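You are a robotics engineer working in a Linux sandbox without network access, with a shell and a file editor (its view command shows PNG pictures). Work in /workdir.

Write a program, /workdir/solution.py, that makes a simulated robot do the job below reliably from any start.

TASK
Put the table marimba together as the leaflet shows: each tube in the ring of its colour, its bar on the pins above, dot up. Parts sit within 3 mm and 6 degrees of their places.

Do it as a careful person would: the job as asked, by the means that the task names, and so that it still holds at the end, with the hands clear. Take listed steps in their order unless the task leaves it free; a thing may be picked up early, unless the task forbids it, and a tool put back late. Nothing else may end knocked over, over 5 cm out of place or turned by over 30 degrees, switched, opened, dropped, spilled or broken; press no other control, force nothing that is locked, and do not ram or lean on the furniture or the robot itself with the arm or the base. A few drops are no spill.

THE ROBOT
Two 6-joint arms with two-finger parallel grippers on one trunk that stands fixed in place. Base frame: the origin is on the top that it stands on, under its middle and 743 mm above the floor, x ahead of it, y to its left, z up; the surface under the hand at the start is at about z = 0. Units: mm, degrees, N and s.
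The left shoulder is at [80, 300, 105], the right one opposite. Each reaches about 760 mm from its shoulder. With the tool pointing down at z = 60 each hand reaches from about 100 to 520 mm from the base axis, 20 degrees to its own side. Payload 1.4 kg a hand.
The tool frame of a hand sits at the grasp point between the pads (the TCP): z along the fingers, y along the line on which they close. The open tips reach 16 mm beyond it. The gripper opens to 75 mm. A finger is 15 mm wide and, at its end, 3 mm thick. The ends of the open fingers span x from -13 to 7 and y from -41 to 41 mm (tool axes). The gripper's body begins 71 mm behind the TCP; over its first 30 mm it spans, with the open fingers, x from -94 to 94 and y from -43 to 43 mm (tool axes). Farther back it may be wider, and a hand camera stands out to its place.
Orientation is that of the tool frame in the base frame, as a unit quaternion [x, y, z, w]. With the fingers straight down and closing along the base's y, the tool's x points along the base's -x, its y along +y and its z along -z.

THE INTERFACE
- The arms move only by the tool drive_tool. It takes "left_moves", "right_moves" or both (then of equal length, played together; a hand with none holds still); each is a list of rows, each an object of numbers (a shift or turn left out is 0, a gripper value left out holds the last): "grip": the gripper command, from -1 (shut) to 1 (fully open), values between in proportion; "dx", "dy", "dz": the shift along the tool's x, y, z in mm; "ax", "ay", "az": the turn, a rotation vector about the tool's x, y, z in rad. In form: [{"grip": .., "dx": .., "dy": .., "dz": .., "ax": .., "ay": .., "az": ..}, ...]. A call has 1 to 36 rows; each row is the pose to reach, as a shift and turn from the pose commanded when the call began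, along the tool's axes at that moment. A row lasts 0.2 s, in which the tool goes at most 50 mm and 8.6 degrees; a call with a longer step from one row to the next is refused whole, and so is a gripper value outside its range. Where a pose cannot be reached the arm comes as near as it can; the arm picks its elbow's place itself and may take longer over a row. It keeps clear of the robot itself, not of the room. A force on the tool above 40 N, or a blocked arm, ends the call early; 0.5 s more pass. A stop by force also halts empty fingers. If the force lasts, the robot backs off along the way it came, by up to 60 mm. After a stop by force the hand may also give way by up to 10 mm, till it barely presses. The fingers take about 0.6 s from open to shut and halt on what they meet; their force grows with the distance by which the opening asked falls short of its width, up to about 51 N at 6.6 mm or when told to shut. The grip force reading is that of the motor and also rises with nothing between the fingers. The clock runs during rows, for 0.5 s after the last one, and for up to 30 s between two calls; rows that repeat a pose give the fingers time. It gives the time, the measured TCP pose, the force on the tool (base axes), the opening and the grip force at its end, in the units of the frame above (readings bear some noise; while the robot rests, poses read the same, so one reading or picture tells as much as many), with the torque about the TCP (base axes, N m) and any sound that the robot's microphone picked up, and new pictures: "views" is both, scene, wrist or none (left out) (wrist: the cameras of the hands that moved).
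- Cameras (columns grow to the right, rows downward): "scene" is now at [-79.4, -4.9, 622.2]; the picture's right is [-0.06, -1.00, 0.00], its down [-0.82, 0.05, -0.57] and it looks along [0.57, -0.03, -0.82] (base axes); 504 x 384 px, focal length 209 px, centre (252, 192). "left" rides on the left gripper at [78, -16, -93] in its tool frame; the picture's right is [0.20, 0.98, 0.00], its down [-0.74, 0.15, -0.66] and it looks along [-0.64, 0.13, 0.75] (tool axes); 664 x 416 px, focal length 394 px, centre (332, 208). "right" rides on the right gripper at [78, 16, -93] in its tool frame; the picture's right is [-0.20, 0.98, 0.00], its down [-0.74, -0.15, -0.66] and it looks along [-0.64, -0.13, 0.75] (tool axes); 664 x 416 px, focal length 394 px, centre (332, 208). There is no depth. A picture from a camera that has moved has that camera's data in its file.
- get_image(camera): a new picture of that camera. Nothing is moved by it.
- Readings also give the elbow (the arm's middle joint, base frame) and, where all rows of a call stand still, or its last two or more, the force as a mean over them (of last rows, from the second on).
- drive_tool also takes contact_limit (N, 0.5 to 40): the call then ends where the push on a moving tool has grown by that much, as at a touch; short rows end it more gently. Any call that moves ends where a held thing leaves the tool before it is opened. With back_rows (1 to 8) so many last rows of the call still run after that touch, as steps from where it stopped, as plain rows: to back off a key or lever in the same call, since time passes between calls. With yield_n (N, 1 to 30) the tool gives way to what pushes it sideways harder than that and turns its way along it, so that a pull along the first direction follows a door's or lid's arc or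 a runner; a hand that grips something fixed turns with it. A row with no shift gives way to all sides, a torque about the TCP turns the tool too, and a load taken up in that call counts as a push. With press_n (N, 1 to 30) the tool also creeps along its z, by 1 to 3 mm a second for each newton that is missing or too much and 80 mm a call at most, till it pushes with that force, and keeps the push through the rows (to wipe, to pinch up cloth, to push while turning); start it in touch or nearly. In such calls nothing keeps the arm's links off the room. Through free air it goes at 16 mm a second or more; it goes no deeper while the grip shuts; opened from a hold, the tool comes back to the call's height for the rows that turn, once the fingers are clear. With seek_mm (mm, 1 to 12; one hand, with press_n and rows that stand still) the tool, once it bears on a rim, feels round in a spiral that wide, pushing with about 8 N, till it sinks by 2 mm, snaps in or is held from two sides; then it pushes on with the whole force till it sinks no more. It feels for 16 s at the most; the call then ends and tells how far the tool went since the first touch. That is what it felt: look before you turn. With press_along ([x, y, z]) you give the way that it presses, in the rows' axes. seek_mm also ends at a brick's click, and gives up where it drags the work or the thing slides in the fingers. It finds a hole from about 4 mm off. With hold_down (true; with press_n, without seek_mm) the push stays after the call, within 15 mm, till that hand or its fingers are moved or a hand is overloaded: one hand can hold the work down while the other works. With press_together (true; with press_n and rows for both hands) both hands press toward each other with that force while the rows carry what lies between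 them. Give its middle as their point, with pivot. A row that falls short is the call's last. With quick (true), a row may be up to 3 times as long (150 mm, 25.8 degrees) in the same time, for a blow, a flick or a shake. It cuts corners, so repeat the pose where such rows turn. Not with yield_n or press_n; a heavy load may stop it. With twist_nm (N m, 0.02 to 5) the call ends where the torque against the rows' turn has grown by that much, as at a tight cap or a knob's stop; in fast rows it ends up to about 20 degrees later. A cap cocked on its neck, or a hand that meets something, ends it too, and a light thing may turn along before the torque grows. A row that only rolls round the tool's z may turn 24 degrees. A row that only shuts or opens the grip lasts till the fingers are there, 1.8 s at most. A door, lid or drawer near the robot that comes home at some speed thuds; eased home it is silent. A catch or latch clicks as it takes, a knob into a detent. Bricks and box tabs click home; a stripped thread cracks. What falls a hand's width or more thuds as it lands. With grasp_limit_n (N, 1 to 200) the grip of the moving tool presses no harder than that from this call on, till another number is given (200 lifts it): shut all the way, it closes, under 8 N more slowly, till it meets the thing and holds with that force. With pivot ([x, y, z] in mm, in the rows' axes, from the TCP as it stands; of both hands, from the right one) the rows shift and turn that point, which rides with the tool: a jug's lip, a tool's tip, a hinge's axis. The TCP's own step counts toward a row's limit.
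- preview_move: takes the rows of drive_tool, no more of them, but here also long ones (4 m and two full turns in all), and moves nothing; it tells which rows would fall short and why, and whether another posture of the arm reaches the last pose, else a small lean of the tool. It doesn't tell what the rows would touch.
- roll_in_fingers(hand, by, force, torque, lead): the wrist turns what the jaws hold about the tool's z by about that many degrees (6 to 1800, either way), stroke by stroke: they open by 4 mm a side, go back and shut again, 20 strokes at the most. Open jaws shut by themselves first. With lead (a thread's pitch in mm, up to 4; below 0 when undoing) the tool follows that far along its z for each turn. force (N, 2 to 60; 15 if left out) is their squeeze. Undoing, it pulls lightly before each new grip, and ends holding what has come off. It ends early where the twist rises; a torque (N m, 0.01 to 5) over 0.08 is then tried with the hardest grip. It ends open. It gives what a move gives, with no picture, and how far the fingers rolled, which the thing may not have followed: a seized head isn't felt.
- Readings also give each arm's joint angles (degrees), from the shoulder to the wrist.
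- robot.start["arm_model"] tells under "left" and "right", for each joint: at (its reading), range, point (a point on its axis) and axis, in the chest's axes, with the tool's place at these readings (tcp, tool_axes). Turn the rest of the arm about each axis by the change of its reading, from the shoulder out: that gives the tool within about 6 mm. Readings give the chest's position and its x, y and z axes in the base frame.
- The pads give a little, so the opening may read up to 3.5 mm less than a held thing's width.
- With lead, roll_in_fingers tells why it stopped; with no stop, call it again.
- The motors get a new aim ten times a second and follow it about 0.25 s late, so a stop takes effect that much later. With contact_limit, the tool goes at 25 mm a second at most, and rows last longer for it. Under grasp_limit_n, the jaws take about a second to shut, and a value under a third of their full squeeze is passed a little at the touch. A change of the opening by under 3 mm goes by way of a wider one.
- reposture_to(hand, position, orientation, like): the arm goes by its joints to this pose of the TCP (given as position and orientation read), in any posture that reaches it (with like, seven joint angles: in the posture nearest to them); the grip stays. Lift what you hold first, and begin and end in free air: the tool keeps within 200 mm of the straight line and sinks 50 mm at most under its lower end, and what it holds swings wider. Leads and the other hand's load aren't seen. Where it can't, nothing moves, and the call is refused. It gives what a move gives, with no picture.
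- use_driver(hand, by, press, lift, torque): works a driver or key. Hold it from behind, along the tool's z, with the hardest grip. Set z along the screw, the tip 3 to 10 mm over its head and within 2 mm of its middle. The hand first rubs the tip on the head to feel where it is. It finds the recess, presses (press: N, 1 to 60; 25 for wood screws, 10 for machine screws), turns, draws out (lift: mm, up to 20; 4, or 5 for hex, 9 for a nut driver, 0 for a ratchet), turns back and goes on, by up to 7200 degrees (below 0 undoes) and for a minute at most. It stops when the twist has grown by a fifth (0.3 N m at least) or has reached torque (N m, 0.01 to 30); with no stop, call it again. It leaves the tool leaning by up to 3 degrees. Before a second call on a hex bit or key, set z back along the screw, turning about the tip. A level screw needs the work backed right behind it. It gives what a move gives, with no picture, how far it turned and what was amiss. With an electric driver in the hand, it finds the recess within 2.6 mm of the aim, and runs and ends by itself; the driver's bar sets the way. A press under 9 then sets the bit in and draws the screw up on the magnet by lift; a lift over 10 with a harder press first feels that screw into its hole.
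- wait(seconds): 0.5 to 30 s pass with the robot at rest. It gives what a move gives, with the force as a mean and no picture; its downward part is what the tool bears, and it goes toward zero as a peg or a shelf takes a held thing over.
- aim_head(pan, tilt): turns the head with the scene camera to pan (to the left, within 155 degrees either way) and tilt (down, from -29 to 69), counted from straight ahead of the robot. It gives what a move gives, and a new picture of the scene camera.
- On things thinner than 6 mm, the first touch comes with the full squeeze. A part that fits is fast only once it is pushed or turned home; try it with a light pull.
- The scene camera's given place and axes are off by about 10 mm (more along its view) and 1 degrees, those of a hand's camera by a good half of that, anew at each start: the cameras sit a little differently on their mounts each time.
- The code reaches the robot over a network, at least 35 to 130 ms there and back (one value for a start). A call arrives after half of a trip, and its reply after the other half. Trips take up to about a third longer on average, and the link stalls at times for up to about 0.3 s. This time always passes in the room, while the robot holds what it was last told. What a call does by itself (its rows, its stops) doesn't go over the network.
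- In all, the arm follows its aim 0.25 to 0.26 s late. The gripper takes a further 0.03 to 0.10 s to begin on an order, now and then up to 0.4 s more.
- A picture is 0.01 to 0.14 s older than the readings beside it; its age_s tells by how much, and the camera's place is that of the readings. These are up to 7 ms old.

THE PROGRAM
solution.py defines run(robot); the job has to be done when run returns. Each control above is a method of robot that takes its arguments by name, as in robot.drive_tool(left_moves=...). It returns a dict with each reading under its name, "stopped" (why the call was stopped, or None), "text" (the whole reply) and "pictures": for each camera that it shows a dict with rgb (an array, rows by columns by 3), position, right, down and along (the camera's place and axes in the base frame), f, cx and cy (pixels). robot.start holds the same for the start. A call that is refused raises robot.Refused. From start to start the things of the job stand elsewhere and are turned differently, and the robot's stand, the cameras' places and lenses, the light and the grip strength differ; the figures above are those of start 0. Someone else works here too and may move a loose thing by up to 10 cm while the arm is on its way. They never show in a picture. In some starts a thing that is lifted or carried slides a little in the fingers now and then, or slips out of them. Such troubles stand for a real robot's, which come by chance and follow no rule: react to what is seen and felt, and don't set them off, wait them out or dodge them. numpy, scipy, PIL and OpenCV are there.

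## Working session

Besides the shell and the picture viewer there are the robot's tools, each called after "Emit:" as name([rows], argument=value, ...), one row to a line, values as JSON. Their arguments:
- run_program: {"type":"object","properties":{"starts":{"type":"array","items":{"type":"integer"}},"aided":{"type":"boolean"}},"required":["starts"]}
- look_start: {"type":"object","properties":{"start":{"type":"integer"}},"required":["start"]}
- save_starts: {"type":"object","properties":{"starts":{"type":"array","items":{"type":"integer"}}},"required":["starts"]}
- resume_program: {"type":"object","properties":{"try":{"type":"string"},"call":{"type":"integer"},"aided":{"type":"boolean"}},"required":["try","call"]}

Start 0 reads:
time: 0.0
left_position: [396.4, 295.8, 121.7]
left_orientation: [-0.002, 1.0, -0.004, -0.004]
left_contact_force: [0.0, -0.1, -0.1]
left_moment: [0.0, 0.0, 0.01]
left_gripper_width: 74.9
left_gripper_force: 0.0
left_joint angles: [0.4, 24.8, 0.0, 75.2, 80.5, 89.6, 0.6]
left_elbow: [192.3, 296.8, 344.1]
right_position: [397.3, -295.9, 125.0]
right_orientation: [0.002, 1.0, 0.003, -0.006]
right_contact_force: [0.1, 1.8, 0.0]
right_moment: [0.02, -0.02, -0.01]
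right_gripper_width: 75.1
right_gripper_force: 0.0
right_joint angles: [0.4, 25.3, 0.0, 73.7, 81.7, 89.6, 0.6]
right_elbow: [189.8, -299.2, 344.4]
chest position: [-0.0, 0.1, 105.0]
chest axes: [[1.0, 0.0, 0.0], [0.0, 1.0, 0.0], [0.0, 0.0, 1.0]]
head pan, tilt: [-3.5, 55.0]
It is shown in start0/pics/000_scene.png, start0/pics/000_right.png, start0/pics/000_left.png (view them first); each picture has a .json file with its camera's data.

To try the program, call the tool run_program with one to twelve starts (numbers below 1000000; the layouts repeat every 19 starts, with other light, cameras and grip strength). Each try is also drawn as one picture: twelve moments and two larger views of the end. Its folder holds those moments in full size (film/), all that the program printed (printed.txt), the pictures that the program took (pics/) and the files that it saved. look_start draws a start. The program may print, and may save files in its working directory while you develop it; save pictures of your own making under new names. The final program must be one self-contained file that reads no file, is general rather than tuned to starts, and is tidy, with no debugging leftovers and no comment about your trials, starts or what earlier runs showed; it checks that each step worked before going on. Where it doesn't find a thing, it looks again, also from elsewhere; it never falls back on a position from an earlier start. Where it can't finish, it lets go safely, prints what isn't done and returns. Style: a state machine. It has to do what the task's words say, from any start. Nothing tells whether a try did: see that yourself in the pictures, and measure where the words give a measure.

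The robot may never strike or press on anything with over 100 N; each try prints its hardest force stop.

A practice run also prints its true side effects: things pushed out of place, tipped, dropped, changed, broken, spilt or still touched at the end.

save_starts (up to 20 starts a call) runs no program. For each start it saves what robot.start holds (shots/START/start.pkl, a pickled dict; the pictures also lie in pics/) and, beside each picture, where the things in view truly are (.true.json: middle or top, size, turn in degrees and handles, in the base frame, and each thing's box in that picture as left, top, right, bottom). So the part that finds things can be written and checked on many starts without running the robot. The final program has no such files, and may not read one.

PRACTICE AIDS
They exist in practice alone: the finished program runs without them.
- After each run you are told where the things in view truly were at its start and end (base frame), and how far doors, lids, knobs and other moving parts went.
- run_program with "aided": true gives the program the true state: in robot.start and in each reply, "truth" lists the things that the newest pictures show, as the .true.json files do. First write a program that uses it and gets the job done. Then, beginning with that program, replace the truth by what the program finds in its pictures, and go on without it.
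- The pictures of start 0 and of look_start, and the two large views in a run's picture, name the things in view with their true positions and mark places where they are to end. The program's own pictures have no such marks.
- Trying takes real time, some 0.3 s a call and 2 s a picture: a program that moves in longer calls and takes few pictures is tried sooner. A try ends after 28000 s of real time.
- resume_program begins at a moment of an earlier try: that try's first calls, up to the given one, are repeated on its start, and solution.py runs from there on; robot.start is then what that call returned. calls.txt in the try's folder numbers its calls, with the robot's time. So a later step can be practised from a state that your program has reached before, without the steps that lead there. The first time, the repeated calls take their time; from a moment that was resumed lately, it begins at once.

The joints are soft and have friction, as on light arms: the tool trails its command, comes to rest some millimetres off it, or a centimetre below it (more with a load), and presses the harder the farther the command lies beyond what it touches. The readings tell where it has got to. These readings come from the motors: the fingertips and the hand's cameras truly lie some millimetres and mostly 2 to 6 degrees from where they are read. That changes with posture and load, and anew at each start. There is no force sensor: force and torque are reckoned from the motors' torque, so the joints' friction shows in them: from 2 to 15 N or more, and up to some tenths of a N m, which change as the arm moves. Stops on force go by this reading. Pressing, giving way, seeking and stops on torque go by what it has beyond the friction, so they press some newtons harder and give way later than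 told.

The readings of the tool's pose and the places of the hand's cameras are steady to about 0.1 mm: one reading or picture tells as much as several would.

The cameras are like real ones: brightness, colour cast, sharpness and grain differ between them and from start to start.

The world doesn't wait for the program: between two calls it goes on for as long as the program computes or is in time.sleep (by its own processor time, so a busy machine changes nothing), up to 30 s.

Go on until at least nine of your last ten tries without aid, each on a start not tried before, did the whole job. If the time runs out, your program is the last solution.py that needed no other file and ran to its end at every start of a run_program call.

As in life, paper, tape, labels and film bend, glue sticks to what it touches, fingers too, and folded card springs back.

```bash
cd /workdir; ls -laR . | head -100; nproc; free -g; python3 --version
```

```text
.:
total 16
drwxr-xr-x  4 agent agent 4096 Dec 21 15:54 .
drwxr-xr-x 22 root  root  4096 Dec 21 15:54 ..
drwxr-xr-x  2 agent agent 4096 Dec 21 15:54 pics
drwxr-xr-x  3 agent agent 4096 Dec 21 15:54 start0

./pics:
total 8
drwxr-xr-x 2 agent agent 4096 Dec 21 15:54 .
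drwxr-xr-x 4 agent agent 4096 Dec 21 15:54 ..

./start0:
total 12
drwxr-xr-x 3 agent agent 4096 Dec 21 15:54 .
drwxr-xr-x 4 agent agent 4096 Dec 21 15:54 ..
drwxr-xr-x 2 agent agent 4096 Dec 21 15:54 pics

./start0/pics:
total 940
drwxr-xr-x 2 agent agent   4096 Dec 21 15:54 .
drwxr-xr-x 3 agent agent   4096 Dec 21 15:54 ..
-rw-r--r-- 1 agent agent    194 Jan  1  1970 000_left.json
-rw-r--r-- 1 agent agent 321602 Jan  1  1970 000_left.png
-rw-r--r-- 1 agent agent    196 Jan  1  1970 000_right.json
-rw-r--r-- 1 agent agent 326074 Jan  1  1970 000_right.png
-rw-r--r-- 1 agent agent    193 Jan  1  1970 000_scene.json
-rw-r--r-- 1 agent agent 287973 Jan  1  1970 000_scene.png
2
               total        used        free      shared  buff/cache   available
Mem:               3           0           3           0           0           3
Swap:              0           0           0
Python 3.13.15
```

View /workdir/start0/pics/000_scene.png

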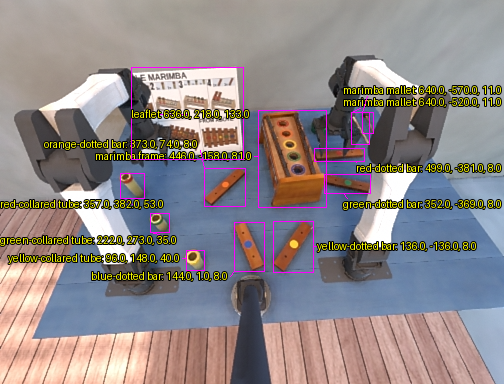

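View /workdir/start0/pics/000_right.png

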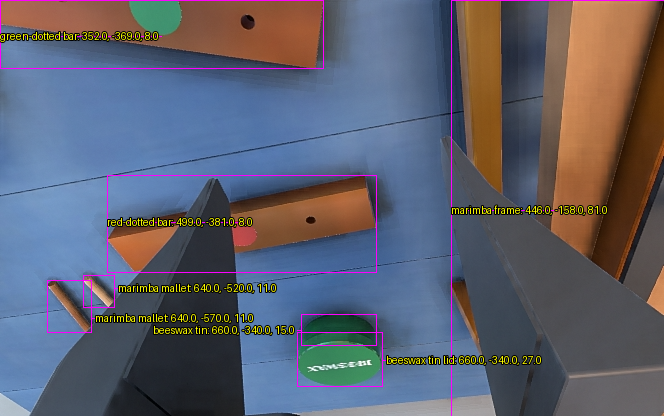

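View /workdir/start0/pics/000_left.png

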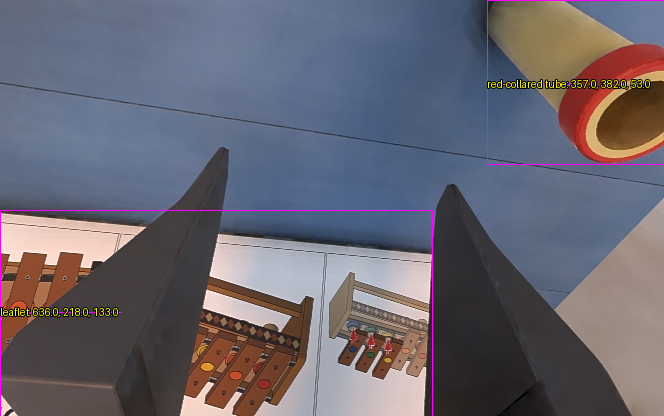

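Emit:
save_starts(starts=[0,1,2,3,4,5,6,7,8,9,10,11,12,13,14,15,16,17,18])

```text
shots/0: start.pkl, pics/000_scene.true.json, pics/000_right.true.json, pics/000_left.true.json
shots/1: start.pkl, pics/000_scene.true.json, pics/000_right.true.json, pics/000_left.true.json
shots/2: start.pkl, pics/000_scene.true.json, pics/000_right.true.json, pics/000_left.true.json
shots/3: start.pkl, pics/000_scene.true.json, pics/000_right.true.json, pics/000_left.true.json
shots/4: start.pkl, pics/000_scene.true.json, pics/000_right.true.json, pics/000_left.true.json
shots/5: start.pkl, pics/000_scene.true.json, pics/000_right.true.json, pics/000_left.true.json
shots/6: start.pkl, pics/000_scene.true.json, pics/000_right.true.json, pics/000_left.true.json
shots/7: start.pkl, pics/000_scene.true.json, pics/000_right.true.json, pics/000_left.true.json
shots/8: start.pkl, pics/000_scene.true.json, pics/000_right.true.json, pics/000_left.true.json
shots/9: start.pkl, pics/000_scene.true.json, pics/000_right.true.json, pics/000_left.true.json
shots/10: start.pkl, pics/000_scene.true.json, pics/000_right.true.json, pics/000_left.true.json
shots/11: start.pkl, pics/000_scene.true.json, pics/000_right.true.json, pics/000_left.true.json
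shots/12: start.pkl, pics/000_scene.true.json, pics/000_right.true.json, pics/000_left.true.json
shots/13: start.pkl, pics/000_scene.true.json, pics/000_right.true.json, pics/000_left.true.json
shots/14: start.pkl, pics/000_scene.true.json, pics/000_right.true.json, pics/000_left.true.json
shots/15: start.pkl, pics/000_scene.true.json, pics/000_right.true.json, pics/000_left.true.json
shots/16: start.pkl, pics/000_scene.true.json, pics/000_right.true.json, pics/000_left.true.json
shots/17: start.pkl, pics/000_scene.true.json, pics/000_right.true.json, pics/000_left.true.json
shots/18: start.pkl, pics/000_scene.true.json, pics/000_right.true.json, pics/000_left.true.json
```

Emit:
look_start(start=1)

```text
time: 0.0
left_position: [396.5, 295.5, 123.5]
left_orientation: [-0.001, 1.0, -0.003, -0.004]
left_contact_force: [0.1, 0.7, -0.2]
left_moment: [-0.01, 0.03, 0.01]
left_gripper_width: 75.0
left_gripper_force: 0.0
left_joint angles: [0.5, 24.9, 0.0, 74.6, 81.0, 89.6, 0.6]
left_elbow: [191.3, 299.1, 347.5]
right_position: [397.8, -295.9, 120.6]
right_orientation: [0.001, 1.0, 0.003, -0.002]
right_contact_force: [0.6, -0.7, 1.6]
right_moment: [0.01, 0.01, -0.01]
right_gripper_width: 74.9
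right_gripper_force: 0.1
right_joint angles: [0.5, 24.9, 0.0, 75.2, 80.1, 89.7, 0.6]
right_elbow: [193.4, -300.2, 342.4]
chest position: [-0.2, -0.0, 105.0]
chest axes: [[1.0, 0.0, 0.0], [0.0, 1.0, 0.0], [0.0, 0.0, 1.0]]
head pan, tilt: [18.9, 57.5]
pictures: runs/002_start1/pics/000_scene.png, runs/002_start1/pics/000_right.png, runs/002_start1/pics/000_left.png
```

```bash
cd /workdir; ls -R shots/0 runs; cat shots/0/pics/*.json; python3 -c "
import pickle
s=pickle.load(open('shots/0/start.pkl','rb'))
for k,v in s.items():
    if k=='pictures':
        for c,p in v.items():
            print(c,{a:(b if a!='rgb' else b.shape) for a,b in p.items()})
    else: print(k,repr(v))
"; pip list 2>/dev/null
```

```text
runs:
002_start1

runs/002_start1:
pics

runs/002_start1/pics:
000_left.json
000_left.png
000_right.json
000_right.png
000_scene.json
000_scene.png

shots/0:
pics
start.pkl

shots/0/pics:
000_left.json
000_left.png
000_left.true.json
000_right.json
000_right.png
000_right.true.json
000_scene.json
000_scene.png
000_scene.true.json
{"position": [319.6, 280.2, 215.1], "right": [-0.206, 0.9786, -0.005], "down": [0.7433, 0.1598, 0.6497], "along": [0.6365, 0.1301, -0.7601], "f": 393.8, "cx": 332.0, "cy": 208.0, "age_s": 0.029}{"time_s": 0.0, "things": [{"name": "marimba frame", "centre": [446.0, -158.0, 81.0], "size": [328.0, 170.0, 162.0], "yaw": -176.0, "tilt": 0, "foot_top_z": [0.0, 162.0]}, {"name": "red-collared tube", "centre": [357.0, 382.0, 53.0], "size": [36.0, 36.0, 106.0], "yaw": 31.0, "tilt": 0, "foot_top_z": [0.0, 106.0], "box": [487, 0, 664, 164]}, {"name": "red-dotted bar", "centre": [499.0, -381.0, 8.0], "size": [36.0, 190.0, 15.0], "yaw": -178.0, "tilt": 0, "foot_top_z": [0.0, 15.0]}, {"name": "orange-dotted bar", "centre": [373.0, 74.0, 8.0], "size":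 [36.0, 179.0, 15.0], "yaw": 47.0, "tilt": 0, "foot_top_z": [0.0, 15.0]}, {"name": "yellow-collared tube", "centre": [96.0, 148.0, 40.0], "size": [36.0, 36.0, 79.0], "yaw": 60.0, "tilt": 0, "foot_top_z": [0.0, 79.0]}, {"name": "yellow-dotted bar", "centre": [136.0, -136.0, 8.0], "size": [36.0, 168.0, 15.0], "yaw": 49.0, "tilt": 0, "foot_top_z": [0.0, 15.0]}, {"name": "green-collared tube", "centre": [222.0, 273.0, 35.0], "size": [36.0, 36.0, 70.0], "yaw": -114.0, "tilt": 0, "foot_top_z": [0.0, 70.0]}, {"name": "green-dotted bar", "centre": [352.0, -369.0, 8.0], "size": [36.0, 157.0, 15.0], "yaw": 160.0, "tilt": 0, "foot_top_z": [0.0, 15.0]}, {"name": "blue-dotted bar", "centre": [144.0, 1.0, 8.0], "size": [36.0, 146.0, 15.0], "yaw": -70.0, "tilt": 0, "foot_top_z": [0.0, 15.0]}, {"name": "leaflet", "centre": [636.0, 218.0, 133.0], "size": [420.0, 193.0, 265.0], "yaw": -88.0, "tilt": 0, "foot_top_z": [0.0, 265.0], "box": [0, 210, 432, 416]}, {"name": "beeswax tin lid", "centre": [660.0, -340.0, 27.0], "size": [81.0, 81.0, 10.0], "yaw": -90.0, "tilt": 0, "foot_top_z": [22.0, 32.0]}, {"name": "beeswax tin", "centre": [660.0, -340.0, 15.0], "size": [72.0, 72.0, 30.0], "yaw": -90.0, "tilt": 0, "foot_top_z": [0.0, 30.0]}, {"name": "marimba mallet", "centre": [640.0, -520.0, 11.0], "size": [26.0, 221.0, 22.0], "yaw": -86.0, "tilt": 0, "foot_top_z": [0.0, 22.0]}, {"name": "marimba mallet", "centre": [640.0, -570.0, 11.0], "size": [26.0, 221.0, 22.0], "yaw": -95.0, "tilt": 0, "foot_top_z": [0.0, 22.0]}]}{"position": [320.8, -281.0, 220.2], "right": [0.206, 0.9785, 0.0044], "down": [0.7467, -0.1601, 0.6457], "along": [0.6325, -0.1297, -0.7636], "f": 393.8, "cx": 332.0, "cy": 208.0, "age_s": 0.039}{"time_s": 0.0, "things": [{"name": "marimba frame", "centre": [446.0, -158.0, 81.0],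 "size": [328.0, 170.0, 162.0], "yaw": -176.0, "tilt": 0, "foot_top_z": [0.0, 162.0], "box": [451, 0, 664, 416]}, {"name": "red-collared tube", "centre": [357.0, 382.0, 53.0], "size": [36.0, 36.0, 106.0], "yaw": 31.0, "tilt": 0, "foot_top_z": [0.0, 106.0]}, {"name": "red-dotted bar", "centre": [499.0, -381.0, 8.0], "size": [36.0, 190.0, 15.0], "yaw": -178.0, "tilt": 0, "foot_top_z": [0.0, 15.0], "box": [107, 175, 376, 272]}, {"name": "orange-dotted bar", "centre": [373.0, 74.0, 8.0], "size": [36.0, 179.0, 15.0], "yaw": 47.0, "tilt": 0, "foot_top_z": [0.0, 15.0]}, {"name": "yellow-collared tube", "centre": [96.0, 148.0, 40.0], "size": [36.0, 36.0, 79.0], "yaw": 60.0, "tilt": 0, "foot_top_z": [0.0, 79.0]}, {"name": "yellow-dotted bar", "centre": [136.0, -136.0, 8.0], "size": [36.0, 168.0, 15.0], "yaw": 49.0, "tilt": 0, "foot_top_z": [0.0, 15.0]}, {"name": "green-collared tube", "centre": [222.0, 273.0, 35.0], "size": [36.0, 36.0, 70.0], "yaw": -114.0, "tilt": 0, "foot_top_z": [0.0, 70.0]}, {"name": "green-dotted bar", "centre": [352.0, -369.0, 8.0], "size": [36.0, 157.0, 15.0], "yaw": 160.0, "tilt": 0, "foot_top_z": [0.0, 15.0], "box": [0, 0, 323, 68]}, {"name": "blue-dotted bar", "centre": [144.0, 1.0, 8.0], "size": [36.0, 146.0, 15.0], "yaw": -70.0, "tilt": 0, "foot_top_z": [0.0, 15.0]}, {"name": "leaflet", "centre": [636.0, 218.0, 133.0], "size": [420.0, 193.0, 265.0], "yaw": -88.0, "tilt": 0, "foot_top_z": [0.0, 265.0]}, {"name": "beeswax tin lid", "centre": [660.0, -340.0, 27.0], "size": [81.0, 81.0, 10.0], "yaw": -90.0, "tilt": 0, "foot_top_z": [22.0, 32.0], "box": [297, 332, 382, 386]}, {"name": "beeswax tin", "centre": [660.0, -340.0, 15.0], "size": [72.0, 72.0, 30.0], "yaw": -90.0, "tilt": 0, "foot_top_z": [0.0, 30.0], "box": [301, 314, 376, 345]}, {"name": "marimba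 mallet", "centre": [640.0, -520.0, 11.0], "size": [26.0, 221.0, 22.0], "yaw": -86.0, "tilt": 0, "foot_top_z": [0.0, 22.0], "box": [83, 275, 114, 307]}, {"name": "marimba mallet", "centre": [640.0, -570.0, 11.0], "size": [26.0, 221.0, 22.0], "yaw": -95.0, "tilt": 0, "foot_top_z": [0.0, 22.0], "box": [47, 280, 91, 332]}]}{"position": [-79.4, -4.9, 622.2], "right": [-0.0605, -0.9982, 0.0], "down": [-0.818, 0.0496, -0.5731], "along": [0.572, -0.0347, -0.8195], "f": 208.6, "cx": 252.0, "cy": 192.0, "age_s": 0.032}{"time_s": 0.0, "things": [{"name": "marimba frame", "centre": [446.0, -158.0, 81.0], "size": [328.0, 170.0, 162.0], "yaw": -176.0, "tilt": 0, "foot_top_z": [0.0, 162.0], "box": [258, 110, 326, 207]}, {"name": "red-collared tube", "centre": [357.0, 382.0, 53.0], "size": [36.0, 36.0, 106.0], "yaw": 31.0, "tilt": 0, "foot_top_z": [0.0, 106.0], "box": [120, 173, 144, 198]}, {"name": "red-dotted bar", "centre": [499.0, -381.0, 8.0], "size": [36.0, 190.0, 15.0], "yaw": -178.0, "tilt": 0, "foot_top_z": [0.0, 15.0], "box": [314, 148, 364, 161]}, {"name": "orange-dotted bar", "centre": [373.0, 74.0, 8.0], "size": [36.0, 179.0, 15.0], "yaw": 47.0, "tilt": 0, "foot_top_z": [0.0, 15.0], "box": [204, 168, 245, 206]}, {"name": "yellow-collared tube", "centre": [96.0, 148.0, 40.0], "size": [36.0, 36.0, 79.0], "yaw": 60.0, "tilt": 0, "foot_top_z": [0.0, 79.0], "box": [186, 250, 204, 270]}, {"name": "yellow-dotted bar", "centre": [136.0, -136.0, 8.0], "size": [36.0, 168.0, 15.0], "yaw": 49.0, "tilt": 0, "foot_top_z": [0.0, 15.0], "box": [273, 221, 313, 272]}, {"name": "green-collared tube", "centre": [222.0, 273.0, 35.0], "size": [36.0, 36.0, 70.0], "yaw": -114.0, "tilt": 0, "foot_top_z": [0.0, 70.0], "box": [150, 213, 169, 232]}, {"name": "green-dotted bar", "centre": [352.0, -369.0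, 8.0], "size": [36.0, 157.0, 15.0], "yaw": 160.0, "tilt": 0, "foot_top_z": [0.0, 15.0], "box": [324, 174, 370, 193]}, {"name": "blue-dotted bar", "centre": [144.0, 1.0, 8.0], "size": [36.0, 146.0, 15.0], "yaw": -70.0, "tilt": 0, "foot_top_z": [0.0, 15.0], "box": [234, 222, 264, 271]}, {"name": "leaflet", "centre": [636.0, 218.0, 133.0], "size": [420.0, 193.0, 265.0], "yaw": -88.0, "tilt": 0, "foot_top_z": [0.0, 265.0], "box": [131, 67, 243, 159]}, {"name": "beeswax tin lid", "centre": [660.0, -340.0, 27.0], "size": [81.0, 81.0, 10.0], "yaw": -90.0, "tilt": 0, "foot_top_z": [22.0, 32.0]}, {"name": "beeswax tin", "centre": [660.0, -340.0, 15.0], "size": [72.0, 72.0, 30.0], "yaw": -90.0, "tilt": 0, "foot_top_z": [0.0, 30.0]}, {"name": "marimba mallet", "centre": [640.0, -520.0, 11.0], "size": [26.0, 221.0, 22.0], "yaw": -86.0, "tilt": 0, "foot_top_z": [0.0, 22.0], "box": [351, 112, 369, 144]}, {"name": "marimba mallet", "centre": [640.0, -570.0, 11.0], "size": [26.0, 221.0, 22.0], "yaw": -95.0, "tilt": 0, "foot_top_z": [0.0, 22.0], "box": [362, 112, 373, 133]}]}stopped None
text 'time: 0.0\nleft_position: [396.4, 295.8, 121.7]\nleft_orientation: [-0.002, 1.0, -0.004, -0.004]\nleft_contact_force: [0.0, -0.1, -0.1]\nleft_moment: [0.0, 0.0, 0.01]\nleft_gripper_width: 74.9\nleft_gripper_force: 0.0\nleft_joint angles: [0.4, 24.8, 0.0, 75.2, 80.5, 89.6, 0.6]\nleft_elbow: [192.3, 296.8, 344.1]\nright_position: [397.3, -295.9, 125.0]\nright_orientation: [0.002, 1.0, 0.003, -0.006]\nright_contact_force: [0.1, 1.8, 0.0]\nright_moment: [0.02, -0.02, -0.01]\nright_gripper_width: 75.1\nright_gripper_force: 0.0\nright_joint angles: [0.4, 25.3, 0.0, 73.7, 81.7, 89.6, 0.6]\nright_elbow: [189.8, -299.2, 344.4]\nchest position: [-0.0, 0.1, 105.0]\nchest axes: [[1.0, 0.0, 0.0], [0.0, 1.0, 0.0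], [0.0, 0.0, 1.0]]\nhead pan, tilt: [-3.5, 55.0]'
time 0.0
left_position [396.4, 295.8, 121.7]
left_orientation [-0.002, 1.0, -0.004, -0.004]
left_contact_force [0.0, -0.1, -0.1]
left_moment [0.0, 0.0, 0.01]
left_gripper_width 74.9
left_gripper_force 0.0
left_joint angles [0.4, 24.8, 0.0, 75.2, 80.5, 89.6, 0.6]
left_elbow [192.3, 296.8, 344.1]
right_position [397.3, -295.9, 125.0]
right_orientation [0.002, 1.0, 0.003, -0.006]
right_contact_force [0.1, 1.8, 0.0]
right_moment [0.02, -0.02, -0.01]
right_gripper_width 75.1
right_gripper_force 0.0
right_joint angles [0.4, 25.3, 0.0, 73.7, 81.7, 89.6, 0.6]
right_elbow [189.8, -299.2, 344.4]
chest position [-0.0, 0.1, 105.0]
chest axes [[1.0, 0.0, 0.0], [0.0, 1.0, 0.0], [0.0, 0.0, 1.0]]
head pan, tilt [-3.5, 55.0]
scene {'position': array([-79.4,  -4.9, 622.2]), 'right': array([-0.0605, -0.9982,  0.    ]), 'down': array([-0.818 ,  0.0496, -0.5731]), 'along': array([ 0.572 , -0.0347, -0.8195]), 'f': 208.6, 'cx': 252.0, 'cy': 192.0, 'age_s': 0.032, 'rgb': (384, 504, 3)}
right {'position': array([ 320.8, -281. ,  220.2]), 'right': array([0.206 , 0.9785, 0.0044]), 'down': array([ 0.7467, -0.1601,  0.6457]), 'along': array([ 0.6325, -0.1297, -0.7636]), 'f': 393.8, 'cx': 332.0, 'cy': 208.0, 'age_s': 0.039, 'rgb': (416, 664, 3)}
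left {'position': array([319.6, 280.2, 215.1]), 'right': array([-0.206 ,  0.9786, -0.005 ]), 'down': array([0.7433, 0.1598, 0.6497]), 'along': array([ 0.6365,  0.1301, -0.7601]), 'f': 393.8, 'cx': 332.0, 'cy': 208.0, 'age_s': 0.029, 'rgb': (416, 664, 3)}
arm_model {'left': {'at': [0.42, 24.75, 0.0, 75.18, 80.47, 89.58, 0.61], 'range': [[-148.0, 173.0], [-88.0, 118.0], [0.0, 0.0], [2.0, 175.0], [-88.0, 88.0], [2.0, 178.0], [-118.0, 118.0]], 'point': [[60.0, 300.0, -40.9], [80.0, 299.8, 0.0], [80.0, 299.8, 0.0], [190.5, 299.0, 239.8], [442.2, 297.2, 256.6], [481.2, 296.9, 182.4], [441.4, 296.9, 147.3]], 'axis': [[0.0, 0.0, -1.0], [0.0073, 1.0, 0.0], [0.0, 0.0, 0.0], [0.0073, 1.0, 0.0], [0.0073, 1.0, 0.0], [1.0, -0.0073, -0.0071], [0.0071, 0.0074, 0.9999]], 'slides': [False, False, False, False, False, False, False], 'tcp': [396.5, 295.8, 16.7], 'tool_axes': [[-1.0, -0.0033, 0.0071], [-0.0034, 1.0, -0.0073], [-0.0071, -0.0074, -0.9999]]}, 'right': {'at': [0.44, 25.28, 0.0, 73.68, 81.74, 89.61, 0.6], 'range': [[-148.0, 173.0], [-88.0, 118.0], [0.0, 0.0], [2.0, 175.0], [-88.0, 88.0], [2.0, 178.0], [-118.0, 118.0]], 'point': [[60.0, -300.0, -40.9], [80.0, -299.8, 0.0], [80.0, -299.8, 0.0], [192.7, -299.0, 238.7], [444.1, -297.0, 259.9], [482.7, -296.8, 185.4], [442.8, -296.8, 150.6]], 'axis': [[0.0, 0.0, 1.0], [-0.0076, 1.0, 0.0], [0.0, 0.0, 0.0], [-0.0076, 1.0, 0.0], [-0.0076, 1.0, 0.0], [-0.9999, -0.0076, 0.0122], [-0.0122, 0.0067, -0.9999]], 'slides': [False, False, False, False, False, False, False], 'tcp': [397.2, -295.8, 20.1], 'tool_axes': [[-0.9999, 0.0028, 0.0123], [0.0029, 1.0, 0.0067], [-0.0122, 0.0067, -0.9999]]}}
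```

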